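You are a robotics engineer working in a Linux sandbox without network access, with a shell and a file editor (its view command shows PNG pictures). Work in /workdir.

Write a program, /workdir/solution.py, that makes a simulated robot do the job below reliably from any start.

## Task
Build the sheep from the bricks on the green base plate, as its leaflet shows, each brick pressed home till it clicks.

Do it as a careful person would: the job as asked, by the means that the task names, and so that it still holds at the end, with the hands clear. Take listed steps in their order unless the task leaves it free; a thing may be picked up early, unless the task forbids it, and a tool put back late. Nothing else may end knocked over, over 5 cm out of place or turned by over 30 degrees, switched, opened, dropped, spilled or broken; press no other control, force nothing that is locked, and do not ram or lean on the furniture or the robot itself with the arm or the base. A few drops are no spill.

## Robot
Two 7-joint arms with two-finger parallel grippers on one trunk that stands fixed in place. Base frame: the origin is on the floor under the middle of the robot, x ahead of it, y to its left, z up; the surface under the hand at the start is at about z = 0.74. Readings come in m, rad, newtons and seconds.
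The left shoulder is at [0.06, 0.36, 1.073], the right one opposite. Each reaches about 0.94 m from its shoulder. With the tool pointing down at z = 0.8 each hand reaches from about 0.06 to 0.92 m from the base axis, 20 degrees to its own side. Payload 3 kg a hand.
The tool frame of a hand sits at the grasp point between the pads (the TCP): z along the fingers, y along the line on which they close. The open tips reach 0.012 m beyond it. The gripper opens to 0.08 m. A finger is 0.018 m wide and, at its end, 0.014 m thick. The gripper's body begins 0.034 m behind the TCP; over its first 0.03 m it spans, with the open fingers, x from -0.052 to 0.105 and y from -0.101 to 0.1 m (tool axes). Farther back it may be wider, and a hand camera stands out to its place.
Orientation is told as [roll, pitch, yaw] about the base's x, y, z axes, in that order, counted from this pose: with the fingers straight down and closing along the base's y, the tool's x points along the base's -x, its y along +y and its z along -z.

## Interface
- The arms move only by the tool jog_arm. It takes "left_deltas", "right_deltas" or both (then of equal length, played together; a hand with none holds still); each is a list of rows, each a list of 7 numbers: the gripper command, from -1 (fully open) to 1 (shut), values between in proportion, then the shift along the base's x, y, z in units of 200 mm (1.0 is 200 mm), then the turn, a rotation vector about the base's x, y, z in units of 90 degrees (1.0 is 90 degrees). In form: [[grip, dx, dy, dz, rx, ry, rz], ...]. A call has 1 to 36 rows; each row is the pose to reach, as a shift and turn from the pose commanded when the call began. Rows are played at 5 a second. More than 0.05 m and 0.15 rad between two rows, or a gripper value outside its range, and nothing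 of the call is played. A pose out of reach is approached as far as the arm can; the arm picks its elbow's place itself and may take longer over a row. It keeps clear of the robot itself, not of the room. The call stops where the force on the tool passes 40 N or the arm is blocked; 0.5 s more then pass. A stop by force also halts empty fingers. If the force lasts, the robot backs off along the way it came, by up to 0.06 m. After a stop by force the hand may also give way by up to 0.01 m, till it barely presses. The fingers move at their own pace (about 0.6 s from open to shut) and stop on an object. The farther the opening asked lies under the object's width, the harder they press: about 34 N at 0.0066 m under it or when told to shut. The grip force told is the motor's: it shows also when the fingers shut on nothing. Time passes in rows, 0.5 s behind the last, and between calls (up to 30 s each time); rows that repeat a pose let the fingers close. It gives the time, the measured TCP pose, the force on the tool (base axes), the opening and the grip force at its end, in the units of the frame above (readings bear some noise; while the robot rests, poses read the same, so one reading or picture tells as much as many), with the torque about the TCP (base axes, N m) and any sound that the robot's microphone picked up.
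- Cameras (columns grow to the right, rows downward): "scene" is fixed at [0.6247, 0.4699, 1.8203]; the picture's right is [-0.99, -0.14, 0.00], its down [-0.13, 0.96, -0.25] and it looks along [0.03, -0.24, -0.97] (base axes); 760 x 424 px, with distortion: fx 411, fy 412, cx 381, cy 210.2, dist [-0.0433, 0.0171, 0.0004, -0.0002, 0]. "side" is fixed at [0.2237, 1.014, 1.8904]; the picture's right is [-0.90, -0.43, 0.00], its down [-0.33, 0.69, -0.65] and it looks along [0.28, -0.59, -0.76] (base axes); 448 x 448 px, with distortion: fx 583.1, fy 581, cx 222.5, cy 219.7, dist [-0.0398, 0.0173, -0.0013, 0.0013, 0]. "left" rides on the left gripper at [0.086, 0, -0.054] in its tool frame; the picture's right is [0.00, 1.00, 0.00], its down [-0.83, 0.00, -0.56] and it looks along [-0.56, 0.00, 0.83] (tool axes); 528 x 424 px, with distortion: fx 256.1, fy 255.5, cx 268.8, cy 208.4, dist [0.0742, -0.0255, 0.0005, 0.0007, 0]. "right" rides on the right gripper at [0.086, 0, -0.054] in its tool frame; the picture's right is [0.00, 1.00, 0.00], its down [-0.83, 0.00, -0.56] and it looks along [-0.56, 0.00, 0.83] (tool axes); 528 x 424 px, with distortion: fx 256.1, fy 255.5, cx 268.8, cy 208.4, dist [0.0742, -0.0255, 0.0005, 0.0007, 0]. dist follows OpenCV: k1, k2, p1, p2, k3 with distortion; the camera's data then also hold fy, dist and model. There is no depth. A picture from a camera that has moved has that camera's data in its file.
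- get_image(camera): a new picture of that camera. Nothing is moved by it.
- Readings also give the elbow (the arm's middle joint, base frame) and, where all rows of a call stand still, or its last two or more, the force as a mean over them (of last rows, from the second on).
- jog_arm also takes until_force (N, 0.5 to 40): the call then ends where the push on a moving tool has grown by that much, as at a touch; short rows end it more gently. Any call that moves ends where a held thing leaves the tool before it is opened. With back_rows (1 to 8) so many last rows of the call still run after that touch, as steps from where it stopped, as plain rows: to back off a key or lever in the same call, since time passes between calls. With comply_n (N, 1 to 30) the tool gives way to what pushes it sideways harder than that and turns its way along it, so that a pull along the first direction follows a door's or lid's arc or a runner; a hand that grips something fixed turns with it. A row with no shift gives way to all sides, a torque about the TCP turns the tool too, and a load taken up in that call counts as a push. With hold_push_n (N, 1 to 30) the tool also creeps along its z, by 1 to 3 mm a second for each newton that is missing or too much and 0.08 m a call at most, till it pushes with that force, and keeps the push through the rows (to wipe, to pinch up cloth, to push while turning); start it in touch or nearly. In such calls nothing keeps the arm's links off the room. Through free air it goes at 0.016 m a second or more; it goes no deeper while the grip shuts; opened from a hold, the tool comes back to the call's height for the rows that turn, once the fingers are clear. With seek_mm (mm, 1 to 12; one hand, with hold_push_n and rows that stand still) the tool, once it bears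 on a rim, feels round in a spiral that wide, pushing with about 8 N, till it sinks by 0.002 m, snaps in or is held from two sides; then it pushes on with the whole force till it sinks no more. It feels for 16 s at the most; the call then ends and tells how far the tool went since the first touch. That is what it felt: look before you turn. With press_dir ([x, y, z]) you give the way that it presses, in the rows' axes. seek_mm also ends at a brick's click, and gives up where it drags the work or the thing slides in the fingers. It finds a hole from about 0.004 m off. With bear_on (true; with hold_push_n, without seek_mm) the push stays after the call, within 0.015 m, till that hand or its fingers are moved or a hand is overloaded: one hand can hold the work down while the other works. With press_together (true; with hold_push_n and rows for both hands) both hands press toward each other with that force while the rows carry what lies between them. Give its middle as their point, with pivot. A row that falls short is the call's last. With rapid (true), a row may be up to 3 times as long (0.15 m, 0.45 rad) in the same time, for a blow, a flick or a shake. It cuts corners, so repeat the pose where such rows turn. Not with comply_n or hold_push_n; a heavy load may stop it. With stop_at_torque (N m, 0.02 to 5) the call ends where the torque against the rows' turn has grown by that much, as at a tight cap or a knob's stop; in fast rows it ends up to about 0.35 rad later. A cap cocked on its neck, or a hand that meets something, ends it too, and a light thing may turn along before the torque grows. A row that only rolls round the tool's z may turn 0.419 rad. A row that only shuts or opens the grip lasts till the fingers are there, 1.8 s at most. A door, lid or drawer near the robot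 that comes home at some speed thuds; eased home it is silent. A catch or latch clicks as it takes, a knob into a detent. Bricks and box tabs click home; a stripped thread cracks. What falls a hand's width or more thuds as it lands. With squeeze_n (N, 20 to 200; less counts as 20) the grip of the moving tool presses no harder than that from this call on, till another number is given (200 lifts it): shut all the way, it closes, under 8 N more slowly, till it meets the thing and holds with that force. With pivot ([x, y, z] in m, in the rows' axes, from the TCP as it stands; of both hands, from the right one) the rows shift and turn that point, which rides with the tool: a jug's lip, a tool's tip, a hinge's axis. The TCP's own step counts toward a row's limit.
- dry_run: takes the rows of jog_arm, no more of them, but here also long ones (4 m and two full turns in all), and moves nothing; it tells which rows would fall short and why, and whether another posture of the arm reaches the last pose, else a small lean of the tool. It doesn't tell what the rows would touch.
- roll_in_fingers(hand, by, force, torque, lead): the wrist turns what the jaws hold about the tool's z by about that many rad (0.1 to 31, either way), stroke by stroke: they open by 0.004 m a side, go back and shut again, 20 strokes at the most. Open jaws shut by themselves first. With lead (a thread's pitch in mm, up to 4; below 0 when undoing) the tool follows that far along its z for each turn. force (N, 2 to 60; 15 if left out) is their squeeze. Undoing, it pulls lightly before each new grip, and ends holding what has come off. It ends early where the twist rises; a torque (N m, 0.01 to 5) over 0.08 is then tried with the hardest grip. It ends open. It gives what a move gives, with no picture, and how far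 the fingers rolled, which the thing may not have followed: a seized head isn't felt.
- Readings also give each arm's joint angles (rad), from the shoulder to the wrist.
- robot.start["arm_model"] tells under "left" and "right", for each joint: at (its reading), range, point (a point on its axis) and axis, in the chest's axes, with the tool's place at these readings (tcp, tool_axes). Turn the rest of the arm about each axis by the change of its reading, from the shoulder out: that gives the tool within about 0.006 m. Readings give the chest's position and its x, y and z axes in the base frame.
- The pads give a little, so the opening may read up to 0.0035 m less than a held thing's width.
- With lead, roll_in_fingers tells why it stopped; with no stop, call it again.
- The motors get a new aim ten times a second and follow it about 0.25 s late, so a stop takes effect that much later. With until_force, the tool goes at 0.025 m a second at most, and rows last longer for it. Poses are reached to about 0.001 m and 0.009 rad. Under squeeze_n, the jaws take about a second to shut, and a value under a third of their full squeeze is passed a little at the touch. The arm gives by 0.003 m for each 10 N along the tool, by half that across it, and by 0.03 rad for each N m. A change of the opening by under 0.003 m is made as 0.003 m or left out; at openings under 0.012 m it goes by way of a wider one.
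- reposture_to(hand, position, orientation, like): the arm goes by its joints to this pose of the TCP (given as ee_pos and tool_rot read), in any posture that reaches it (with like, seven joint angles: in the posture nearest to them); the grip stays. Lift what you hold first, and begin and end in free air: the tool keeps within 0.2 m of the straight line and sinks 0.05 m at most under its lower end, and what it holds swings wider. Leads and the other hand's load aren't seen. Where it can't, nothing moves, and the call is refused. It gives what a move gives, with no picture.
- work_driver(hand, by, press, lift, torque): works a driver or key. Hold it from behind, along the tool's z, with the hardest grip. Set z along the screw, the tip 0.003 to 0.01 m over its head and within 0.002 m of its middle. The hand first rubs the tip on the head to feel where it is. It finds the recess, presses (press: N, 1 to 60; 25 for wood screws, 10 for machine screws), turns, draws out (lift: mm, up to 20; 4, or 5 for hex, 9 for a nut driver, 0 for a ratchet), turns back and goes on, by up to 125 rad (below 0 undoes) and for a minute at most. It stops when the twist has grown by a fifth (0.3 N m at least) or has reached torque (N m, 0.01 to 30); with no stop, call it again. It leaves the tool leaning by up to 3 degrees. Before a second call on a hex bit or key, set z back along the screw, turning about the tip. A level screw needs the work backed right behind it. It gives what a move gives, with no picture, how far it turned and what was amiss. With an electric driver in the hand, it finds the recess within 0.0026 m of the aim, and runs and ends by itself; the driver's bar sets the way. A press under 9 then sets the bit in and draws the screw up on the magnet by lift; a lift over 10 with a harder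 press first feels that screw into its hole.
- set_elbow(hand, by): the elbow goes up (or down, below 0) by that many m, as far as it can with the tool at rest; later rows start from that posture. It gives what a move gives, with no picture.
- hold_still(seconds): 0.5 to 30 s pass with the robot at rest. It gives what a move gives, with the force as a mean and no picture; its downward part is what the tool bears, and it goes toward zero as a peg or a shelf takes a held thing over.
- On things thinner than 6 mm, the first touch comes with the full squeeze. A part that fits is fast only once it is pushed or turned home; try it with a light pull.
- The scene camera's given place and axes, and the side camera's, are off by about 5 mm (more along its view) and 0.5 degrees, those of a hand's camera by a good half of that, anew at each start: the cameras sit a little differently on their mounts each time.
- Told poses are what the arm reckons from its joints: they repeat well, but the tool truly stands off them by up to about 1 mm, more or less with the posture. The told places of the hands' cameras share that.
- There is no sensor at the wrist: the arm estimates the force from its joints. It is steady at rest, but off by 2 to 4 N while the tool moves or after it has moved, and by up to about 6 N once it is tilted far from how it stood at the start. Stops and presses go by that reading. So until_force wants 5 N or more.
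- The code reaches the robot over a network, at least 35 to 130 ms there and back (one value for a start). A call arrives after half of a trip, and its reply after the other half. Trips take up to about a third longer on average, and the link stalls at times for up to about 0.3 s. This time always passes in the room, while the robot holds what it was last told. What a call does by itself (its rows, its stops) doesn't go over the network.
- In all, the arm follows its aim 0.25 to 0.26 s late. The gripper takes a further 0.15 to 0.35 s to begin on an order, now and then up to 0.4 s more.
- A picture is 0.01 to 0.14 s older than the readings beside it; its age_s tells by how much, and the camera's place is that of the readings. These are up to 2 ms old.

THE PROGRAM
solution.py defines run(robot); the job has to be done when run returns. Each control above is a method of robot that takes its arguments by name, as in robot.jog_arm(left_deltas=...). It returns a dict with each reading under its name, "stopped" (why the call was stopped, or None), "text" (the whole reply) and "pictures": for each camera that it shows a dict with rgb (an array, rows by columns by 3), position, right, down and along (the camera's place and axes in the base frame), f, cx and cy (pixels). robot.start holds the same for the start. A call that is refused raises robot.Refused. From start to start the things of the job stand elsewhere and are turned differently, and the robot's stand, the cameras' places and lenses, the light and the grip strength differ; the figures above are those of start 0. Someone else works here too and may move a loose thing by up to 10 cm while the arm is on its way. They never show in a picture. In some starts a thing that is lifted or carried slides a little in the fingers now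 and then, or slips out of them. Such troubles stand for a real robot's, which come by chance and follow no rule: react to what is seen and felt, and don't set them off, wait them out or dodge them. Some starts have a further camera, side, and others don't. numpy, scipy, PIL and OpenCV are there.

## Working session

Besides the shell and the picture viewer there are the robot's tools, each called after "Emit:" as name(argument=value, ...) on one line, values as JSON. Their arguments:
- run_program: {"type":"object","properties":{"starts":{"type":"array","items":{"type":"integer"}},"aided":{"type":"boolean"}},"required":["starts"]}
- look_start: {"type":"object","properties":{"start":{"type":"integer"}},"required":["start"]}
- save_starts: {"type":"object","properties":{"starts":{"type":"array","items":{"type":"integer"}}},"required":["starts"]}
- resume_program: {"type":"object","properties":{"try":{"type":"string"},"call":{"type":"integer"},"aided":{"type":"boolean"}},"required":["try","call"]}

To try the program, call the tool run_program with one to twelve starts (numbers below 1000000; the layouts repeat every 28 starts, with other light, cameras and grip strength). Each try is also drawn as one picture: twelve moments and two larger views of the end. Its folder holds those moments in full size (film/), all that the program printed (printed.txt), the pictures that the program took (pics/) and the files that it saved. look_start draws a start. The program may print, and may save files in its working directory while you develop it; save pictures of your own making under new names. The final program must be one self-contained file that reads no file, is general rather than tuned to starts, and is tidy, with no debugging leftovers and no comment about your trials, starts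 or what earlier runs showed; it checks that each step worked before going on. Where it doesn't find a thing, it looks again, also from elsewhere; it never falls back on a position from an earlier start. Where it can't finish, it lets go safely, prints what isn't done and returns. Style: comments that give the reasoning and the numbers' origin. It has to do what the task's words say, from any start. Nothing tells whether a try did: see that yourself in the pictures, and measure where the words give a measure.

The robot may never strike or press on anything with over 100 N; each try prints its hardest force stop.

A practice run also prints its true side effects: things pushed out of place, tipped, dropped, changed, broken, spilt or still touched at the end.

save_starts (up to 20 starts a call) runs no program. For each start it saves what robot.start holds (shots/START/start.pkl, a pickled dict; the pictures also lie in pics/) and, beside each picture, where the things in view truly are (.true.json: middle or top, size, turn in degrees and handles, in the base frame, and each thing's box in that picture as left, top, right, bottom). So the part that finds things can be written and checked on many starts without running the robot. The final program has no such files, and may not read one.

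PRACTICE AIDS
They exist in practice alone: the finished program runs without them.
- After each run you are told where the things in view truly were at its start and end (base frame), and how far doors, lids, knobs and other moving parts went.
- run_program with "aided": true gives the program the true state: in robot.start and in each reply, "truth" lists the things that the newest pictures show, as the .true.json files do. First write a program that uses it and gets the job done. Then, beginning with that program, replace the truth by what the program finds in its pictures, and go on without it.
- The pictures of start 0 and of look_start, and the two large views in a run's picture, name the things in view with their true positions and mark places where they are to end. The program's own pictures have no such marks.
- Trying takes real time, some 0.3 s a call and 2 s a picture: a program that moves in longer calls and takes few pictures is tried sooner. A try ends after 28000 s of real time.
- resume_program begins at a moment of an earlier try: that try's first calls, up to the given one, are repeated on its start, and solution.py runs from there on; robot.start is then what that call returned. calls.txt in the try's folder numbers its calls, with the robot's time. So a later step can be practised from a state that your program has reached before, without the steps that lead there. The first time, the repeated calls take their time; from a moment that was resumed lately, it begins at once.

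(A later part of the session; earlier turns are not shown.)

```bash
cd /workdir && sed -n 700,1150p solution.py
```

```text
        grip = float(np.clip(1 - 2 * self.asked_opening / FULL_OPENING, -1, 1))
        return [grip, *np.divide(shift, 0.2), *np.divide(turn, np.pi / 2)]

    def play(self, poses, **options):
        """Run through poses and come to rest at the last; raises Snag if stopped."""
        # 16 rows turn by less than half a turn, so their rotation vectors never wrap.
        for first in range(0, len(poses), 16):
            part, back = np.array(poses[first:first + 16]), inverse(self.commanded)
            # The robot keeps its commanded pose to 0.1 mm and 1 mrad. Finer poses would be
            # rounded there, and from call to call the two accounts would drift apart.
            part[:, :3] = part[:, :3].round(4)
            part[:, 3:] += wrap(part[:, 3:]).round(3) - wrap(part[:, 3:])
            rows = [self.row(pose[:3] - self.commanded[:3, 3], rotvec(tool_frame(pose) @ back))
                    for pose in [*part, part[-1]]]
            try:
                reply = self.robot.jog_arm(**{f"{self.side}_deltas": rows}, **options)
            except self.robot.Refused as refusal:
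                raise OutOfReach(f"a move of the {self.side} arm was refused") from refusal
            self.note(reply)
            short = next((key for key in reply if "out of reach" in key), None)
            trouble = reply["stopped"] or short
            self.stuck |= bool(short)
            self.aim = self.pose if trouble else part[-1]
            self.commanded = self.tool if trouble else tool_frame(self.aim)
            if self.load and ("left the tool" in str(trouble) or self.opening < EMPTY):
                step, self.load = self.load, None
                raise Lost(step, self.pose[:3])
            if trouble:
                raise (OutOfReach if short else Stopped)(f"the {self.side} arm stopped: {trouble}")

    def sweep(self, poses):
        """Run through poses in free air. Left to itself the arm lets its elbow wander
        round, and in the end jams its shoulder; so the elbow is set upright on the way."""
        for first in range(0, len(poses), 16):
            self.play(poses[first:first + 16])
            if abs(self.upper_arm_roll) > 0.4:
                with contextlib.suppress(self.robot.Refused):
                    self.note(self.robot.set_elbow(hand=self.side, by=0.2))

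    @property
    def tangled(self):
        """Whether the arm has fallen short of a pose, is wound up, or has its jaws off level."""
        return (self.stuck or abs(self.upper_arm_roll) > 1.4 or abs(self.forearm_roll) > 2
                or abs(self.commanded[2, 1]) > 0.05)

    def untangle(self, goal):
        """Rise as the hand stands, draw back toward a pose high up, and only there let
        the joints swing round to the posture that they had at the start."""
        rise = np.array([0, 0, 0.12])
        with contextlib.suppress(self.robot.Refused):
            for way, stride in ((rise, 0.02), (goal[:3] - self.pose[:3] - rise, 0.04)):
                rows = [self.row(shift, (0, 0, 0)) for shift in between(0 * way, way, np.linalg.norm(way) / stride)]
                self.note(self.robot.jog_arm(**{f"{self.side}_deltas": rows}))
            self.note(self.robot.reposture_to(hand=self.side, position=list(goal[:3]), like=self.easy_joints,
                                              orientation=[0, goal[4], wrap(goal[3])]))
        self.aim, self.commanded, self.stuck = self.pose, self.tool, False

    def move(self, goal, stride=0.04, **options):
        """Go straight to a pose."""
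        way = self.unwound(goal) - self.aim
        count = max(np.linalg.norm(way[:3]) / stride, np.linalg.norm(way[3:]) / 0.12)
        self.play(between(self.aim, self.aim + way, count), **options)

    def set_opening(self, opening):
        self.asked_opening = opening
        self.play([self.aim] * 3)

    def lower(self, goal):
        """Go down to a pose, or till something is touched; tells whether it got there."""
        with contextlib.suppress(Stopped):
            self.move(goal, 0.004, until_force=12)
        return self.pose[2] < goal[2] + 0.002

    def let_go(self, opening):
        """Open the jaws so wide, and rise clear of what they held."""
        self.load = None
        self.set_opening(min(opening, FULL_OPENING))
        self.move(self.aim + 0.04 * UP, 0.01)

    def look(self):
        picture = self.robot.get_image(camera=self.side)["pictures"][self.side]
        if not self.calibrated and self.opening > FULL_OPENING - 0.002:
            mount, quality = fit_mount(View(picture, self.tool, self.mount, self.opening), self.opening)
            if quality > 0.6:
                self.mount, self.calibrated = mount, True
        view = View(picture, self.tool, self.mount, self.opening)
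        if self.load:
            view.carried = [self.load.shape.hull.moved(self.tool @ self.held)]
        return view

    def points(self):
        """Points all over the hand and what it holds, in the tool's frame."""
        points = hand_points(round(max(self.opening, self.asked_opening), 3))
        if self.load:
            points = np.vstack([points, apply(self.held, self.load.shape.skin)])
        return points


# ----------------------------------------------------------------------------
# Finding bricks in a picture
# ----------------------------------------------------------------------------

# Colours that can't be told apart pixel by pixel go together.
FAMILIES = (("red",), ("yellow",), ("black", "white"))


def silhouette(view, bodies, grow=0):
    """The pixels that convex bodies cover, each given by its corners."""
    mask = np.zeros(view.image.shape[:2], np.uint8)
    for corners in bodies:
        local = apply(inverse(view.camera), corners)
        if local[:, 2].min() > 0.005:
            ring = cv2.convexHull(np.clip(view.pixels(local), -2000, 2000).astype(np.float32))
            cv2.fillConvexPoly(mask, np.round(ring * 16).astype(np.int32), 1, shift=4)
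    return grown(mask, grow)


def grown(mask, by):
    kernel = cv2.getStructuringElement(cv2.MORPH_ELLIPSE, (2 * abs(by) + 1,) * 2)
    return (cv2.dilate if by > 0 else cv2.erode)(mask.astype(np.uint8), kernel) > 0


class Colours:
    """A picture's pixels sorted by colour.

    Light and colour cast change from picture to picture, so each pixel is held
    against the table round it, in logarithms: its lightness, blue against red, and
    green against both. A shadow changes the first alone. On the blue-grey table,
    white and black read about -0.3 in blue, wood -0.8, red and yellow -1.5. In green,
    red reads -0.55, yellow +0.35 and the base plate +0.7.
    """

    def __init__(self, view, hidden, likely_table):
        red, green, blue = np.log(cv2.GaussianBlur(view.image, (0, 0), 0.7) + 6).transpose(2, 0, 1)
        shades = np.dstack([(red + green + blue) / 3, blue - red, green - (red + blue) / 2])
        sample = likely_table & ~hidden
        usual = np.median(shades[sample if sample.sum() > 2000 else ~hidden], axis=0)
        coarse, shown = shades[::4, ::4], ~hidden[::4, ::4]
        table = usual
        for _ in range(3):
            off = coarse - table
            near = shown & (np.hypot(off[..., 1], off[..., 2]) < 0.12) & (np.abs(off[..., 0]) < 0.5)
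            weight = near.astype(np.float32)
            total = cv2.GaussianBlur(coarse * weight[..., None], (0, 0), 8) + 0.01 * usual
            table = total / (cv2.GaussianBlur(weight, (0, 0), 8) + 0.01)[..., None]
        off = shades - cv2.resize(table, tuple(view.size))
        self.light, blue, green = off.transpose(2, 0, 1)
        thing = (np.hypot(blue, green) > 0.16) | (self.light > 0.45) | (self.light < -0.68)
        self.table = ~thing & ~hidden
        thing &= ~hidden
        grey, dark = (blue > -0.6) & (np.abs(green) < 0.3), self.light < -0.55
        self.masks = {"red": thing & (blue < -0.85) & (green < -0.28),
                      "yellow": thing & (blue < -0.95) & (green > 0.08),
                      "green": thing & (blue > -0.85) & (green > 0.3),
                      "black": thing & grey & dark,
                      "white": thing & grey & ~dark & (np.abs(green) < 0.08)}
        self.hidden = hidden

    def bare_share(self, outline):
        """How much of an outline shows bare table."""
        core = grown(outline, -1)
        return (core & self.table).sum() / max(core.sum(), 1)

    def prevails(self, colour, outline):
        """Whether a brick is of this colour. Glare whitens up to half of a black one."""
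        core = grown(outline, -1) & ~self.hidden
        return (core & self.masks[colour]).sum() > (0.62 if colour == "white" else 0.35) * core.sum()


class Brick:
    """A brick as seen lying loose. Its distance tells from how far it was
    seen; it is doubtful once a closer look has failed to show it."""

    def __init__(self, kind, pose, distance=np.inf):
        self.kind, self.shape, self.pose = kind, SHAPES[kind[1]], pose
        self.distance, self.doubtful = distance, False
        self.place, self.hull = apply(pose, self.shape.middle), self.shape.hull.moved(pose)
        # A stray is one that doesn't stand on the table, studs up.
        self.stray = bool(pose[2, 2] < 0.995 or pose[2, 3] > TABLE + 0.004)

    def stood_up(self):
        """The same brick, taken to stand flat on the table."""
        return Brick(self.kind, flat(*self.pose[:2, 3], TABLE, yaw_of(self.pose)), 0.25)

    def outline(self, view, grow=0):
        return silhouette(view, [apply(self.pose, body) for body in self.shape.outlines], grow)

    def overlaps(self, other):
        return any((np.abs(apply(inverse(a.pose), b.place)[:2]) < a.shape.half + 0.004).all()
                   for a, b in ((self, other), (other, self)))


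def middle_of(blob):
    return np.argwhere(blob).mean(axis=0)[::-1]


def rough_poses(view, shape, merit, middle):
    """Poses of a shape whose outlines gather the most merit from the pixels near
    the middle of a blob, with that merit. A slope gets one for each quarter turn."""
    start = view.on_level(middle, TABLE + shape.height / 2)[0]
    pixel = np.linalg.norm(start - view.eye) / view.focal[0]
    # Worked at 1.5 mm a pixel at the finest.
    scale = min(1.0, pixel / 0.0015)
    half = int((np.linalg.norm(shape.half) + 0.08) / pixel * scale)
    window = cv2.warpAffine(merit, np.c_[np.eye(2) * scale, half - middle * scale], (2 * half,) * 2)

    def settled(pose):
        """Slide the outline that the shape has at a pose to where it gathers most."""
        corners = (view.project(apply(pose, shape.hull.corners)) - middle) * scale
        low = np.floor(corners.min(axis=0))
        size = np.ceil(corners.max(axis=0) - low).astype(int) + 1
        if size.max() >= 2 * half:
            return -np.inf, pose
        stencil = np.zeros(size[::-1], np.float32)
        ring = cv2.convexHull((corners - low).astype(np.float32))
        cv2.fillConvexPoly(stencil, np.round(ring * 16).astype(np.int32), 1.0, shift=4)
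        _, gain, _, at = cv2.minMaxLoc(cv2.matchTemplate(window, stencil, cv2.TM_CCORR))
        before, after = view.on_level(middle + np.array([low, np.subtract(at, half)]) / scale
                                      + (corners.mean(axis=0) - low) / scale, start[2])
        return gain / scale ** 2, slid(pose, *(after - before)[:2], 0)

    guesses = [settled(flat(*start[:2], TABLE, yaw)) for yaw in np.arange(0, shape.period - 0.01, np.radians(10))]
    sectors = 4 if shape.form == "slope" else 1
    best = [max(guesses[k * len(guesses) // sectors:(k + 1) * len(guesses) // sectors], key=lambda guess: guess[0])
            for k in range(sectors)]
    # Seen from near by, an outline changes as it slides, so it is drawn anew.
    return [settled(settled(pose)[1]) for _, pose in best]


def best_brick(view, colours, blob, family):
    """The brick that best explains a blob, by its outline and by its edges."""
    area, guesses = blob.sum(), []
    for kind in KINDS:
        own = blob & colours.masks[kind[0]]
        if kind[0] in family and own.sum() > 0.15 * area:
            # Glare whitens a black slope and shade blackens a white wall, so the
            # family's other colour counts too. Bare table counts against.
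            merit = (0.7 * blob + 0.3 * own - 1.0 * colours.table - 0.05).astype(np.float32)
            guesses += [(gain / area, kind, pose)
                        for gain, pose in rough_poses(view, SHAPES[kind[1]], merit, middle_of(blob))]
    best, best_score, most = None, 0, max((guess[0] for guess in guesses), default=0)
    for gain, kind, pose in guesses:
        if gain < most - 0.15:
            continue
        shape = SHAPES[kind[1]]
        turn = np.pi / 4 if shape.form == "round" else 0.18
        pose, quality = fit_on_table(view, shape.model, pose, 0.004, turn)
        brick = Brick(kind, pose, np.linalg.norm(pose[:3, 3] - view.eye))
        outline = brick.outline(view)
        bare = colours.bare_share(outline)
        score = quality + (outline & blob).sum() / area - 2 * bare
        if quality > GOOD_FIT and bare < 0.15 and colours.prevails(kind[0], outline) and score > best_score:
            best, best_score = brick, score
    return best


def stands_free(view, colours, brick, explained):
    """Whether a brick is seen whole, and with nothing round it but the table and other
    bricks. That tells it from one in print, and from a piece of something else."""
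    outline = brick.outline(view)
    ring = grown(outline, 7) & ~grown(outline, 3) & ~colours.hidden
    return (view.inside(view.project(brick.hull.corners), 7).all()
            and (outline & colours.hidden).sum() < 0.04 * outline.sum()
            and (ring & colours.table).sum() > 0.4 * ring.sum()
            and (ring & (colours.table | explained)).sum() > 0.88 * ring.sum())


def find_bricks(view, colours, known):
    """The bricks in a picture, leaving out blobs that lie within the known pixels."""
    found = []
    for family in FAMILIES:
        rest = np.any([colours.masks[colour] for colour in family], axis=0)
        # A blob of several bricks gives them up one by one.
        for _ in range(3):
            count, labels = cv2.connectedComponents(grown(grown(rest, -2), 2).astype(np.uint8))
            rest = np.zeros_like(rest)
            for blob in (labels == k for k in range(1, count)):
                distance = np.linalg.norm(view.on_level(middle_of(blob), TABLE)[0] - view.eye)
                area = (blob & ~known).sum() * (distance / view.focal[0]) ** 2
                # The smallest brick shows 5 square cm, and a few together 150.
                if distance > 0.7 or not 0.00025 < area < 0.015:
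                    continue
                brick = best_brick(view, colours, blob, family)
                if brick:
                    found.append(brick)
                    rest |= blob & ~brick.outline(view, 2)
    explained = np.any([known, *(brick.outline(view, 2) for brick in found)], axis=0)
    return [brick for brick in found if stands_free(view, colours, brick, explained)]


def fit_plate(view, colours, model, pose, shift=0.006, turn=0.05):
    """Refine the pose of the base plate with what is built on it; None if it isn't there.
    Its studs also match a row off, so its outline must fit the green as well."""
    pose, quality = fit_on_table(view, model, pose, shift, turn, view.carried)
    outline = silhouette(view, [apply(pose, BASE.hull.corners)])
    shown = outline & ~colours.hidden & ~silhouette(view, [apply(pose, s.corners) for s in model.solids[1:]], 3)
    # Seen flatter than about 25 degrees, the plate mirrors the light and looks like table.
    pixels = np.argwhere(shown)
    if len(pixels):
        way = view.on_level(pixels[:, ::-1], TABLE) - view.eye
        shown[tuple(pixels.T)] = -way[:, 2] > 0.4 * np.linalg.norm(way, axis=1)
    green = colours.masks["green"]
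    within, beside = (green & shown).sum(), (green & grown(outline, 16) & ~grown(outline, 3)).sum()
    # Patches of glare fit between the studs; true table is wider than that.
    bare = (grown(colours.table, -4) & shown).sum()
    fits = bare < 0.02 * shown.sum() and within > 0.4 * shown.sum() and beside < 0.02 * within
    return pose if fits and quality > POOR_FIT else None


def find_plate(view, colours, model, yaw):
    """The pose of the base plate with what is built on it, or None. Of the two ways
    round that it can be taken, the one nearer to the given yaw is."""
    green = grown(grown(colours.masks["green"], -2), 2)
    merit = (green - 1.0 * colours.table - 0.05).astype(np.float32)
    count, labels = cv2.connectedComponents(grown(green, 12).astype(np.uint8))
    for blob in sorted((green & (labels == k) for k in range(1, count)), key=np.sum, reverse=True):
        for _, pose in rough_poses(view, BASE, merit, middle_of(blob)) if blob.sum() > 800 else ():
            pose = slid(pose, 0, 0, yaw + wrap(yaw_of(pose) - yaw, np.pi) - yaw_of(pose))
            pose = fit_plate(view, colours, model, pose, turn=0.1)
            if pose is not None and view.inside(view.project(apply(pose, BASE.hull.corners))).all():
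                return pose
    return None


# ----------------------------------------------------------------------------
# What is known of the table
# ----------------------------------------------------------------------------

CELL = 0.005
MAP_CORNER, MAP_SIZE = np.array([0.1, -0.9]), np.array([220, 420])
MAP_SPOTS = np.dstack([*(np.indices(MAP_SIZE) * CELL + MAP_CORNER[:, None, None]),
                       np.full(MAP_SIZE, TABLE)])
# Till more is known, the stretch right before the robot is taken for table.
AHEAD = (np.abs(MAP_SPOTS[..., :2] - (0.52, 0.1)) < (0.2, 0.5)).all(axis=-1)
LOW_THING = 0.04  # the height allowed for whatever else lies about
NEAR = 0.3        # within this distance a picture shows the studs even of a black brick


def cells_of(points):
    index = np.clip(np.round((points[..., :2] - MAP_CORNER) / CELL), 0, MAP_SIZE - 1).astype(int)
    return index[..., 0], index[..., 1]


class Obstacles:
    """Bodies and a map of heights that the hand must stay above."""

    def __init__(self, solids, heights):
        self.solids, self.heights = solids, heights

    def lift_needed(self, points, margin):
        """How far the points must rise to be clear; 0 if they are."""
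        return max(0.0, (self.heights[cells_of(points)] - points[:, 2]).max(),
                   *(solid.lift_needed(points, margin) for solid in self.solids))


class Table:
    """The loose bricks, the base plate with the count of bricks built on it, and
    a map of where nothing else stands."""

    def __init__(self):
        self.bricks, self.plate, self.plate_moved, self.built = [], None, False, 0
        self.heading = -np.pi / 2  # the way that the sheep's head points
        self.clear, self.top = np.zeros((2, *MAP_SIZE), bool)
        self.heights = np.full(MAP_SIZE, TABLE + LOW_THING)

    def sheep(self, count):
        """The bodies of the plate and of the first count bricks on it."""
        if self.plate is None:
            return []
        return [BASE.hull.moved(self.plate),
                *(step.shape.hull.moved(self.plate @ step.seat) for step in SHEEP[:count])]

    def obstacles(self, built=None, bricks=None):
        """What stands on the table, or will with so much built and these bricks loose."""
        loose = [brick.hull for brick in (self.bricks if bricks is None else bricks)]
        return Obstacles(self.sheep(self.built if built is None else built) + loose, self.heights)

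    def colours(self, view, solids):
        """A picture's colours, without the pixels of the hand and of these bodies."""
        hidden = silhouette(view, [solid.corners for solid in view.fingers + view.carried + solids], 4)
        pixels = np.indices(view.size[::-1] // 4)[::-1].reshape(2, -1).T * 4
        spots = view.on_level(pixels, TABLE)
        likely = (AHEAD | (self.heights == TABLE))[cells_of(spots)]
        likely = cv2.resize(likely.reshape(view.size[::-1] // 4).astype(np.uint8), tuple(view.size)) > 0
        things = silhouette(view, [solid.corners for solid in self.obstacles().solids])
        return Colours(view, hidden, likely & ~things)

    def seek_plate(self, view):
        """Look for the plate anywhere in a picture; tells whether it was found."""
        plate = find_plate(view, self.colours(view, []), BUILT[self.built], self.heading)
        if plate is not None:
            self.plate, self.heading, self.plate_moved = plate, yaw_of(plate), False
        return plate is not None

    def track_plate(self, view):
        """Follow the plate's small shifts in a picture, which needn't show all of it."""
        plate = fit_plate(view, self.colours(view, []), BUILT[self.built], self.plate)
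        self.plate_moved = plate is None
        if self.plate_moved:
            raise Snag("the base plate isn't where it was")
        self.plate, self.heading = plate, yaw_of(plate)

    def absorb(self, view):
        """Bring all up to date with a picture."""
        colours = self.colours(view, self.sheep(self.built)[1:])
        if self.plate is None or colours.bare_share(silhouette(view, [self.sheep(0)[0].corners])) > 0.15:
            if self.seek_plate(view):
                colours = self.colours(view, self.sheep(self.built)[1:])
        known = silhouette(view, [solid.corners for solid in self.sheep(self.built)], 2)
        self.bricks = [brick for brick in self.bricks if not view.inside(view.project(brick.place), 8)
                       or colours.bare_share(brick.outline(view)) < 0.3]
        for brick in self.bricks:
            if brick.distance < 0.8 * np.linalg.norm(brick.place - view.eye):
                known |= brick.outline(view, 3)
        for new in find_bricks(view, colours, known):
            rivals = [old for old in self.bricks if old.overlaps(new)]
            if all(new.distance < 1.25 * old.distance for old in rivals):
                self.bricks = [old for old in self.bricks if old not in rivals] + [new]
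        self.map(view, colours)
        on_table = grown(self.top, 8) & (self.heights <= TABLE + LOW_THING)
        self.bricks = [brick for brick in self.bricks if on_table[cells_of(brick.place)]]

    def map(self, view, colours):
        """Mark bare table as clear, and also the ground under what is known from near by."""
        known = self.obstacles(0, [brick for brick in self.bricks if brick.distance < NEAR])
        free = grown(colours.table, -1) | silhouette(view, [solid.corners for solid in known.solids], 3)
        local = apply(inverse(view.camera), MAP_SPOTS)
        pixels = view.pixels(local)
        seen = view.inside(pixels) & (local[..., 2] > 0) & (np.linalg.norm(local, axis=-1) < 0.7)
        column, row = np.round(pixels[seen]).astype(int).T
        self.clear[seen] |= free[row, column]
        # Floor and walls can look like the table, but they don't join up with it.
        _, labels = cv2.connectedComponents(grown(self.clear, -2).astype(np.uint8))
        self.top = grown(np.isin(labels, labels[AHEAD & (labels > 0)]), 2)
        # A thing wider than 0.2 m at the back is a card or the wall. A card leans back
        # by 30 degrees, so a ramp a little steeper than 60 degrees covers it.
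        taken = grown(grown(~self.top, -1), 1)
        at_back = taken & np.maximum.accumulate(self.top, axis=0) & (MAP_SPOTS[..., 0] > 0.6)
        wide = cv2.blur(at_back.astype(np.float32), (41, 7)) > 0.9
        wide = at_back & (cv2.dilate(wide.astype(np.uint8), np.ones((7, 41))) > 0)
        depth = np.cumsum(np.maximum.accumulate(wide, axis=0), axis=0) * CELL
        tall = cv2.dilate(depth * np.tan(np.radians(62)), np.ones((3, 9)))
        self.heights = TABLE + np.maximum(LOW_THING * grown(taken, 1), tall)

    def forget_surplus(self, before, missing):
        """Keep no more bricks of a kind than should stand about, those known before first.
        The missing one has fallen, and may have been taken for one of another kind."""
        wanted, kept = [step.kind for step in SHEEP[self.built:]], []
        wanted.remove(missing.kind)
        for brick in sorted(self.bricks, key=lambda brick: not any(
                old.kind == brick.kind and old.overlaps(brick) for old in before)):
```

```bash
cd /workdir && sed -n 1150,1620p solution.py
```

```text
                old.kind == brick.kind and old.overlaps(brick) for old in before)):
            if brick.kind in wanted and not brick.stray:
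                wanted.remove(brick.kind)
                kept.append(brick)
        self.bricks = kept

    def free_spots(self):
        """Spots for laying a brick down, and the room round each."""
        taken = (self.heights > TABLE).astype(np.uint8)
        for solid in self.obstacles(built=0).solids:
            cv2.fillConvexPoly(taken, cv2.convexHull(np.int32(cells_of(solid.corners))[::-1].T.copy()), 1)
        room = cv2.distanceTransform(1 - taken, cv2.DIST_L2, 5) * CELL
        return MAP_SPOTS[::4, ::4].reshape(-1, 3), room[::4, ::4].ravel()


# ----------------------------------------------------------------------------
# Choosing grasps, places and ways
# ----------------------------------------------------------------------------

HOVER = 0.05        # a brick is looked at from this far above its grasp
ROOMY, TIGHT = 0.008, 0.0015  # the room wished for round the hand, and the least that will do
UTMOST = -0.005     # this much more than is comfortable, the arm can still stretch
DRAG = 0.06         # how far a brick is dragged at a time
LAYING_TILTS = np.radians([-25, 52])  # beyond these the hand's body meets the table before the tips


def tip_depth(tilt):
    """How far the lowest edge of the fingertips lies below the tool."""
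    return TIP * np.cos(tilt) + 0.009 * abs(np.sin(tilt))


def grip_height(wall, tilt):
    """How high the tool stands over the foot of a wall that it grips. On a low one the
    tips go as deep as is safe; on a brick's they clear the studs beside its seat."""
    return (0.0009 if wall < 2 * LAYER else 0.0065) + tip_depth(tilt)


class Grasp:
    """A hand's pose round a brick, and how the brick will be held once the jaws shut.
    A brick that looks the same when turned can be counted as lying turned so."""

    def __init__(self, hand, brick, pose, turn=0.0):
        self.hand, self.brick, self.pose = hand, brick, hand.unwound(pose)
        self.lying = brick.pose @ flat(0, 0, 0, turn)
        self.held = squared(brick.shape, inverse(tool_frame(pose)) @ self.lying)
        self.width = jaw_width(brick.shape, self.held)
        self.askew = np.linalg.norm(rotvec(tool_frame(pose) @ self.held @ inverse(self.lying))) > 0.1
        # Only the stretch of the brick that the fingers come down beside must fit between them.
        ahead, aside, _ = apply(inverse(flat(*pose[:4])) @ brick.pose, brick.shape.skin).T
        across = 2 * np.abs(aside[np.abs(ahead) < 0.025]).max()
        self.opening = round(min(across + JAW_ROOM, FULL_OPENING), 3)
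        self.fits = across < self.opening - 0.005

    def possible(self, obstacles, margin, spare):
        """Whether the hand gets there, and can see the brick from above first."""
        hover = self.pose + HOVER * UP
        if not (self.fits and self.hand.reaches(self.pose, spare) and self.hand.reaches(hover, spare)):
            return False
        tool = tool_frame(self.pose)
        hand = apply(tool, hand_points(self.opening))
        # Jaws that shut askew swing the brick round, which needs room as well.
        swung = apply(tool @ self.held, self.brick.shape.skin) + (0, 0, 0.001)
        eye = (tool_frame(hover) @ self.hand.mount)[:3, 3]
        sight = between(self.brick.place + (0, 0, 0.025), eye, 12)
        above = apply(tool_frame(hover), hand_points(FULL_OPENING))
        # A stray may touch things already, and was seen well from several sides.
        needed = [hand, above] if self.brick.stray else [hand, above, swung, sight]
        return not (self.brick.hull.lift_needed(apply(tool, HAND_BODY), 0.002)
                    or obstacles.lift_needed(np.vstack(needed), margin))


def seating_grips(step):
    """Ways to hold a brick, as poses of the hand in the plate's frame with it seated.

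    The jaws shut across the sheep, where nothing is in their way, and right over
    the studs that take the push, so that it doesn't twist the brick.
    """
    x, y, z = step.studs_under(BUILT[SHEEP.index(step)].studs).mean(axis=0)
    if step.shape.form == "round":
        # Its seat is close under the sheep's flank, so the hand must lean away.
        return [np.array([x, y, z + grip_height(step.shape.height, tilt), yaw, tilt])
                for yaw, tilt in np.radians([(45, -18), (60, -17), (78, -19)])]
    if step.aside.any() and step.shape.half.min() < 0.009:
        # The fingers are wider than this brick, and must stay off its neighbour.
        x += 0.003 * step.aside[0]
    return [np.array([x, y, z + grip_height(step.shape.height, 0), yaw, 0]) for yaw in (0, np.pi)]


def seating_poses(hand, table, plate, step):
    """The poses in which the hand can seat a brick, were the base plate to lie thus."""
    around, poses = Obstacles([], table.heights), []
    for grip in seating_grips(step):
        tool = plate @ tool_frame(grip)
        if (all(hand.reaches(pose_of(tool) + height * UP) for height in (0, 2 * HOVER))
                and not around.lift_needed(apply(tool, HAND_BODY), 0)):
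            poses.append(pose_of(tool))
    return poses


def direct_grasps(hand, table, brick, step):
    """Grasps from which a brick can go straight onto its seat, the handiest first."""
    grasps = []
    for home in seating_poses(hand, table, table.plate, step):
        for turn in np.arange(0, 2 * np.pi - 0.1, step.shape.period):
            pose = pose_of(slid(brick.pose, 0, 0, turn) @ inverse(table.plate @ step.seat) @ tool_frame(home))
            twists = [hand.polar(each)[3] for each in (hand.pose, pose, home)]
            grasps.append((np.abs(np.diff(twists)).sum(), Grasp(hand, brick, pose, turn)))
    return [grasp for _, grasp in sorted(grasps, key=lambda pair: pair[0])]


def righting_tilt(held):
    """The hand's tilt at which a held brick has its studs up. One held by its studs
    can't be righted, only toppled, which any strong tilt does."""
    if abs(held[1, 2]) > 0.5:
        return np.pi / 2
    return wrap(np.arctan2(held[0, 2], -held[2, 2]) - 0.5) + 0.5


def jaw_lines(brick):
    """The ways that level jaws can meet two opposite faces of a brick: the hand's
    yaw, the brick's axis between the pads, and how far the faces are from upright."""
    round_one = brick.shape.form == "round"
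    normals = [(1 if round_one else round(np.sin(turn)), (np.cos(turn), np.sin(turn), 0))
               for turn in np.radians(np.arange(0, 180, 15 if round_one else 90))]
    for axis, normal in normals + [(2, (0, 0, 1))]:
        x, y, z = brick.pose[:3, :3] @ normal
        if abs(z) < 0.65:
            yield from ((np.arctan2(-x, y) + half_turn, axis, abs(z)) for half_turn in (0, np.pi))


def fetching_grasps(hands, brick):
    """Any grasps that will do to move a brick, the plainest first. A tilt gains reach,
    and so do a grip on the near end and jaws set askew, in line with the arm. A brick
    that has fallen over is taken with the hand leaning against the way it must turn."""
    grasps = []
    tilts = np.radians([0, 15, 25, 35, 45, 52] + [-15, -25] * brick.stray)
    askews = np.radians([0, 16, -16, 35, -35] + [8, -8, 25, -25, 45, -45] * (not brick.stray))
    for (yaw, axis, slant), along in itertools.product(jaw_lines(brick), (0, -1, 1)):
        body, ahead = brick.shape.between_walls(axis).moved(brick.pose), np.array([np.cos(yaw), np.sin(yaw), 0])
        offset = np.ptp(body.corners @ ahead) / 2 - 0.009
        if along and offset < 0.005:
            continue
        x, y, _ = body.corners.mean(axis=0) + along * offset * ahead
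        foot, top = body.heights_at(x, y)
        foot = max(foot, top - 0.03)
        for hand, tilt, askew, higher in itertools.product(hands, tilts, askews, [0] + [0.001, 0.005] * brick.stray):
            pose = np.array([x, y, foot + higher + grip_height(top - foot, tilt), yaw + askew, tilt])
            if higher < top - foot - 0.005 and hand.reaches(pose, UTMOST):
                grasp = Grasp(hand, brick, pose)
                righting = righting_tilt(grasp.held)
                left_over = abs(righting - np.clip(righting, *LAYING_TILTS))
                # A brick is best rolled onto its long side, and a plate tipped over its end.
                if left_over > 1 and axis == (0 if brick.shape.thin else 1):
                    left_over += 0.3
                effort = (abs(tilt) + 3 * abs(askew) + 2 * slant + 10 * abs(along) * offset + 50 * higher
                          + 3 * left_over + 3 * (axis == 2)
                          + 0.8 * (brick.shape.form == "slope" and axis == 0) + 0.2 * hands.index(hand)
                          + 0.05 * abs(hand.polar(pose)[3] - hand.polar(hand.pose)[3]))
                grasps.append((effort, grasp))
    return [grasp for _, grasp in sorted(grasps, key=lambda pair: pair[0])]


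def first_possible(grasps, obstacles):
    """The first of the grasps that has room and reach to spare, else the first that just does."""
    return next((grasp for margin, spare in ((ROOMY, 0), (TIGHT, 0), (TIGHT, UTMOST))
                 for grasp in grasps if grasp.possible(obstacles, margin, spare)), None)


def dragging_way(hands, brick, obstacles):
    """For a brick that the jaws can't get round: a hand, its pose with the shut fingertips
    on the brick, and a shift that draws the brick nearer. None if there is no such way."""
    tilts, turns = np.radians([25, -25, 35, -35, 45]), np.radians([0, -12, 12, -25, 25, -40, 40])
    top, skin = brick.hull.corners[:, 2].max(), apply(raised(brick.pose, 0.001), brick.shape.skin)
    for near, veer, tilt, turn, hand in itertools.product((0, 0.5), np.radians([0, -35, 35]), tilts, turns, hands):
        bearing = hand.polar(np.array([*brick.place, 0, 0]))[1]
        inward = -np.array([np.cos(bearing + veer), np.sin(bearing + veer), 0])
        # Pressed near its front, it may trip; so its middle is tried first.
        x, y, _ = brick.place + near * inward * ((brick.hull.corners - brick.place) @ inward).max()
        pose = np.array([x, y, top + tip_depth(tilt), bearing + np.pi * (tilt > 0) + turn, tilt])
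        points = np.vstack([apply(tool_frame(pose), hand_points(0)), skin])
        swept = (points + way * inward for way in np.arange(0, DRAG + 0.01, 0.01))
        if (hand.reaches(pose, UTMOST) and hand.reaches(pose + HOVER * UP, UTMOST)
                and not any(obstacles.lift_needed(each, TIGHT) for each in swept)):
            return hand, pose, np.array([*(DRAG * inward), 0, 0])
    return None


def laying_pose(hand, spot, yaw):
    """The hand's pose for letting its brick go over a spot, as low as both can get and
    with the brick as nearly upright; and the brick's pose then."""
    righting = righting_tilt(hand.held)
    tilt = np.clip(righting, *LAYING_TILTS)
    if righting > tilt + 0.5 and (righting < np.radians(130) or hand.load.shape.thin):
        # The hand leans on till the brick will fall upright, though it must then drop it a
        # little. One that is too far over for that goes onto its side, if it can stand so.
        tilt = min(righting - 0.5, np.radians(80))
    tool = tool_frame([0, 0, 0, yaw, tilt])
    brick = Brick(hand.load.kind, tool @ hand.held)
    lowest = min(brick.hull.corners[:, 2].min(), apply(tool, hand_points(FULL_OPENING))[:, 2].min() - 0.0008)
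    pose = np.array([*(spot - brick.place)[:2], TABLE - lowest, yaw, tilt])
    return pose, Brick(brick.kind, tool_frame(pose) @ hand.held)


def resting_place(hand, builder, table):
    """A spot and the hand's yaw for laying its brick down, if possible so that the
    builder can take it from there to its seat."""
    step, obstacles = hand.load, table.obstacles()
    later = table.obstacles(SHEEP.index(step))
    opened = hand_points(round(min(hand.opening + 2 * JAW_ROOM, FULL_OPENING), 3))
    spots, room = table.free_spots()
    # A brick that is let go leaning falls over and needs room for that.
    room = room - np.linalg.norm(step.shape.half) - 0.02 * laying_pose(hand, spots[0], 0)[1].stray
    effort = np.linalg.norm(spots - hand.pose[:3], axis=1) - 5 * np.minimum(room, 0.04)
    makeshift = None
    for spot in spots[[index for index in np.argsort(effort) if room[index] > 0.015]]:
        upright = builder.from_polar(builder.polar(np.array([*spot, 0, 0])) * (1, 1, 1, 0, 0))
        if not builder.reaches(upright + HOVER * UP, 0.02) and makeshift:
            continue
        for yaw in hand.pose[3] + np.radians(sorted(range(-150, 181, 30), key=abs)):
            pose, laid = laying_pose(hand, spot, yaw)
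            if (hand.reaches(pose, 0.02) and hand.reaches(pose + HOVER * UP, 0.02)
                    and not obstacles.lift_needed(apply(tool_frame(pose + 0.0005 * UP), opened), ROOMY)):
                good = laid.stray or any(grasp.possible(later, ROOMY, 0.02)
                                         for grasp in direct_grasps(builder, table, laid, step))
                if (good or not makeshift) and route(hand, table, pose + HOVER * UP) is not None:
                    makeshift = spot, yaw
                    if good:
                        return spot, yaw
    if not makeshift:
        raise Snag(f"there is no room to lay the {step.name} down")
    return makeshift


def vantage(hand, table, spot, distance, yaws=None, tilt=np.radians(25)):
    """A pose from which the hand's camera looks down on a spot, or as nearly as it can."""
    obstacles, bearing = table.obstacles(), hand.polar(np.array([*spot, 0, 0]))[1]
    outward = np.array([np.cos(bearing), np.sin(bearing), 0])
    for short, farther, yaw in itertools.product(
            (0, 0.05, -0.05, 0.1, 0.15, 0.2, 0.3), (1, 1.3, 1.6), yaws or bearing + np.radians([0, -90, 90])):
        pose = np.array([0, 0, 0, yaw, tilt])
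        camera = tool_frame(pose) @ hand.mount
        pose[:3] = spot - short * outward - camera[:3, 3] - distance * farther * camera[:3, 2]
        if hand.reaches(pose, 0.015) and not obstacles.lift_needed(apply(tool_frame(pose), hand.points()), 0.02):
            return pose
    raise Snag("there is no place to look from")


def route(hand, table, goal):
    """Poses over everything from above the hand to above the goal. The arm draws in,
    swings round its shoulder and reaches out again, which keeps it within its range
    and off the cards at the back. Gives the way that stays lowest, or None."""
    obstacles, points = table.obstacles(), hand.points()
    ends = np.array([hand.polar(hand.aim), hand.polar(goal)])
    inner, best = ends[ends[:, 0].argmin()], None
    # A brick is carried low, so that it can't fall far.
    level = ends[:, 2].min() if hand.load else ends[:, 2].max()
    drawn_in = [(radius, inner[4]) for radius in (0.7, 0.6, 0.5) if radius < inner[0]]
    for radius, tilt in [inner[[0, 4]], *drawn_in, (0.42, 0), (0.55, 0)]:
        swing = [(radius, end[1], level, np.clip(end[3], -2.6, 2.6), tilt) for end in ends]
        corners = np.array([ends[0], *swing, ends[1]])
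        way = [corners[0]]
        for a, b in zip(corners, corners[1:]):
            r, bearing, z, twist, lean = np.abs(b - a)
            count = max(np.hypot(r, bearing * radius) / 0.04, z / 0.028, np.hypot(bearing + twist, lean) / 0.12)
            way += list(between(a, b, count)) if count > 0.01 else []
        way = np.array([hand.from_polar(polar) for polar in way[:-1] + [corners[-1]]])
        needed = []
        for pose in way:
            placed = apply(tool_frame(pose), points)
            # 35 mm clear a loose brick, also one that hasn't been seen.
            needed.append(pose[2] + max(obstacles.lift_needed(placed, 0.012), TABLE + 0.035 - placed[:, 2].min()))
        # Each height is reached a row early and kept a row longer, by ramps that a row can climb.
        apart = np.abs(np.subtract.outer(*[range(len(way))] * 2))
        way[:, 2] = (needed - 0.028 * np.maximum(apart - 1, 0)).max(axis=1)
        if all(hand.reaches(pose, UTMOST) for pose in way[1:]) and (not best or max(needed) < best[0] - 0.03):
            best = max(needed), way
            if best[0] < ends[:, 2].max() + 0.03:
                break


# ----------------------------------------------------------------------------
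# Finding a brick that has fallen, however it lies
# ----------------------------------------------------------------------------


def evidence(view, table, colours, colour):
    """A picture marked up to 1 where it shows a colour that nothing known accounts for,
    and -1 where it shows the table or the base plate."""
    family = next(family for family in FAMILIES if colour in family)
    things = [(brick.kind[0], brick.hull) for brick in table.bricks]
    things += zip((step.kind[0] for step in SHEEP), table.sheep(table.built)[1:])
    covered = {each: silhouette(view, [solid.corners for its, solid in things if its == each], 3) for each in family}
    unknown = ~np.any(list(covered.values()), axis=0)
    # Glare and shade mix black and white up, so either may stand for the other a little.
    marks = 0.5 * (colours.masks[colour] & ~covered[colour]) + 0.5 * unknown * np.any(
        [colours.masks[each] for each in family], axis=0)
    pixels = np.argwhere(marks)
    if len(pixels):
        # Whatever stands tall is a card, not a brick; so is the 25 mm strip at its foot.
        cells = cells_of(view.on_level(pixels[:, ::-1], TABLE))
        marks[tuple(pixels.T)] *= ~grown(table.heights > TABLE + LOW_THING, 5)[cells]
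    return (marks * grown(grown(marks > 0, -1), 1) - (colours.table | colours.masks["green"])).astype(np.float32)


def strange_spots(view, table, kind):
    """Where a picture shows something unaccounted for that could be a brick of a kind."""
    colours, size = table.colours(view, []), np.sort(SHAPES[kind[1]].size)
    count, labels = cv2.connectedComponents((evidence(view, table, colours, kind[0]) > 0).astype(np.uint8))
    for blob in (labels == k for k in range(1, count)):
        spot = view.on_level(middle_of(blob), TABLE + 0.02)[0]
        area = blob.sum() * (np.linalg.norm(spot - view.eye) / view.focal[0]) ** 2
        if (0.4 * size[0] * size[1] < area < 3 * size[1] * size[2] and colours.masks[kind[0]][blob].mean() > 0.3
                and grown(table.top, 8)[cells_of(spot)]):
            yield spot


def marks_at(view, marks, points):
    """What a marked picture reads at points in space; 0 beyond its border."""
    pixels = view.project(points).astype(np.float32)
    return cv2.remap(marks, pixels.reshape(len(pixels), -1, 2), None, cv2.INTER_LINEAR).reshape(pixels.shape[:-1])


def patches(corners, count):
    """A convex body's surface cut into about so many patches: their middles, and
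    their normals scaled by their shares of the whole."""
    hull, middles, normals = ConvexHull(corners), [], []
    for (a, b, c), plane in zip(corners[hull.simplices], hull.equations):
        share = np.linalg.norm(np.cross(b - a, c - a)) / 2 / hull.area
        # Multiples of these two numbers fill a square evenly; it is folded into a triangle.
        spread = (0.33 + np.arange(np.ceil(share * count))[:, None] * (0.75488, 0.56984)) % 1
        spread = np.where(spread.sum(axis=1, keepdims=True) > 1, 1 - spread, spread)
        middles += list(a + spread @ (b - a, c - a))
        normals += [plane[:3] * share / len(spread)] * len(spread)
    return np.array(middles), np.array(normals)


def climbed(poses, merit, shifts):
    """Move each of many poses to where it has more merit, by ever smaller random steps.
    Gives the poses and their merits."""
    random, best = np.random.default_rng(0), merit(poses)
    for shift in shifts:
        trials = poses.copy()
        trials[:, :3, 3] += random.normal(0, shift, (len(poses), 3))
        turns = Rotation.from_rotvec(random.normal(0, shift / 0.03, (len(poses), 3)))
        trials[:, :3, :3] = turns.as_matrix() @ poses[:, :3, :3]
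        merits = merit(trials)
        poses, best = np.where((merits > best)[:, None, None], trials, poses), np.maximum(merits, best)
    return poses, best


def fallen_brick(views, table, kind, spot):
    """The brick that views from several sides show near a spot, or None.

    Its outlines tell where it is and how its walls stand. Which way its studs point
    is then told by its edges.
    """
    shape, solids = SHAPES[kind[1]], table.obstacles().solids
    coloured = [(view, table.colours(view, [])) for view in views]
    marked = [(view, evidence(view, table, colours, kind[0])) for view, colours in coloured]
    soft, softer = ([(view, cv2.GaussianBlur(marks, (0, 0), blur)) for view, marks in marked] for blur in (2, 6))
    grid = steps_within(0.08, 0.005)
    places = np.stack(np.meshgrid(spot[0] + grid, spot[1] + grid, TABLE + np.arange(0.005, 0.16, 0.005)), axis=-1)
    votes = sum(marks_at(view, marks, places) for view, marks in softer)
    middle = places.reshape(-1, 3)[votes.argmax()]
    # From here on, poses are those of the middle of the brick's body.
    model = shape.model.moved(frame((0, 0, -shape.height / 2)))
    skin, normals = patches(shape.hull.corners - (0, 0, shape.height / 2), 400)
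    near = [solid for solid in solids if solid.depth(middle) > -0.07]

    def merit(poses):
        """The marks within each pose's outlines; a perfect match gives about 1."""
        turns = poses[:, :3, :3].transpose(0, 2, 1)
        points, gain = skin @ turns + poses[:, None, :3, 3], 0
        for view, marks in soft:
            facing = np.abs(normals @ turns @ (view.eye - middle)) / np.linalg.norm(view.eye - middle)
            gain += 2 * (facing * marks_at(view, marks, points)).sum(axis=1) / len(views)
        some = points[:, ::3]
        sunk = np.max([TABLE - some[..., 2], *(solid.depth(some) - STUD_HEIGHT for solid in near)], axis=(0, 2))
        return gain - 30 * sunk.clip(0)

    def best_fit(guesses):
        """Fit each different guess to the edges. The best has found the most of them
        beyond those that would be met by chance."""
        fits, tried = [], []
        for pose in guesses:
            turns = [inverse(other) @ pose for other in tried]
            if any(turn[2, 2] > 0.97 and abs(wrap(yaw_of(turn), shape.period)) < 0.25 for turn in turns):
                continue
            tried.append(pose)
            for reaches in ((6, 5, 4, 3), (3, 2, 1.5, 1)):
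                pose, quality = fit_in_space(views, model, pose, [0.004] * 3 + [0.15] * 3, near, reaches=reaches)
            count = sum(len(view.edges_of(model, pose, near)) for view in views)
            fits.append(((quality - 0.3) * count, quality, pose))
        return max(fits, key=lambda fit: fit[0])[1:]

    sides = [frame(turn=turn) for turn in Rotation.create_group("O").as_rotvec()]
    starts = np.array([flat(*middle, yaw) @ side for side in sides for yaw in np.radians([0, 22, 45, 67])])
    poses, merits = climbed(starts, merit, np.geomspace(0.008, 0.0005, 150))
    _, pose = best_fit(poses[np.argsort(-merits)[:30]])
    size = np.ptp(model.solids[0].corners, axis=0)
    alike = [side for side in sides if np.allclose(np.abs(side[:3, :3] @ size), size, atol=0.005)]
    quality, pose = best_fit([pose @ side for side in alike])
    brick = Brick(kind, pose @ frame((0, 0, -shape.height / 2)), 0)
    shown = any(colours.prevails(kind[0], brick.outline(view)) for view, colours in coloured)
    # Plain walls have few edges to show; outlines that match well make up for that.
    match = merit(pose[None])[0]
    return brick if shown and match > 0.1 and quality + 0.1 * match > GOOD_FIT + 0.04 else None


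def sits_on(brick, seat):
    """Whether a brick lies on its seat, near enough for a push to bring it home."""
    off = inverse(seat) @ brick.pose
    return ((np.abs(off[:3, 3]) < (0.002, 0.002, 0.006)).all() and off[2, 2] > 0.98
            and abs(wrap(yaw_of(off), brick.shape.period)) < 0.1)


# ----------------------------------------------------------------------------
# The job
# ----------------------------------------------------------------------------

HIGH = TABLE + 0.31  # from here the fingertips pass over the cards, 0.27 m high
HARDEST = 32         # newtons for a press; the arm stops by itself at 40
TRIES = 12           # for each brick; righting a fallen one takes up to four of them
OVER_STUDS = 0.0054  # this far over its seat, a brick clears the studs but not a plate beside it
HOME = 0.002         # a brick this near its seat is home; on top of the studs it stands 4 mm high


def resting_pose(hand):
    """High up at the hand's own side, out of the other's way."""
    return hand.from_polar([0.42, 0.55 * np.sign(hand.shoulder[1]), HIGH, 0, 0])


def search_offsets(grasps):
    """Where to try a brick, in the tool's x and y: at its seat as seen, and then all
    round. Studs catch it within 0.8 mm; the ring widens with each new grasp."""
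    angles = np.pi * (grasps / 4 + np.array([0, 1, 0.5, 1.5]))
    return np.vstack([(0, 0), (0.0008 + 0.0004 * (grasps % 4)) * np.c_[np.cos(angles), np.sin(angles)]])


def check_hold(view, hand):
    """See that the brick still sits in the jaws as it was picked, or has merely slid
    straight up or down. The sight of it on the table was surer than one from so
    aslant, so only such a slide is taken over from this picture."""
    shape = hand.load.shape
    # Counted about the grasp point, in the tool's axes.
    model = shape.model.moved(hand.held)
    edges = view.edges_of(model, view.tool)
    spread = [0.0015, 0.0004, 0.0006, 0.004, 0.012, 0.06 if shape.form == "round" else 0.004]
    slides = np.array([raised(view.tool, height) for height in np.arange(-0.011, 0.005, 0.0003)])
    swivels = np.array([view.tool @ frame((x, 0, z), (0, pitch, 0)) for x, z, pitch in itertools.product(
        steps_within(0.008, 0.0007), steps_within(0.008, 0.0007), steps_within(0.3, 0.03))])
    slide = best_pose(view, edges, slides)
    still, slid_down, swivelled = (fit_in_space([view], model, pose, spread)[1]
                                   for pose in (view.tool, slide, best_pose(view, edges, swivels)))
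    # Black between the dark pads shows few edges, so the fits are held against each other.
    if max(still, slid_down) < max(CHANCE_FIT, swivelled - 0.22):
        raise Snag(f"the {hand.load.name} doesn't sit right in the fingers")
    # The camera's own error can feign a slide of 1 mm.
    if slid_down > still + 0.05 and abs(slide[2, 3] - view.tool[2, 3]) > 0.0012:
        hand.held = inverse(view.tool) @ slide @ hand.held


class Job:
    def __init__(self, robot):
        # The hand that does the building comes first.
        self.hands = [Hand(robot, "left"), Hand(robot, "right")]
        self.active, self.table = self.hands[0], Table()
        self.fallen = None  # the Lost of a brick that has yet to be found and righted
        self.grasps = dict.fromkeys(SHEEP, 0)
```

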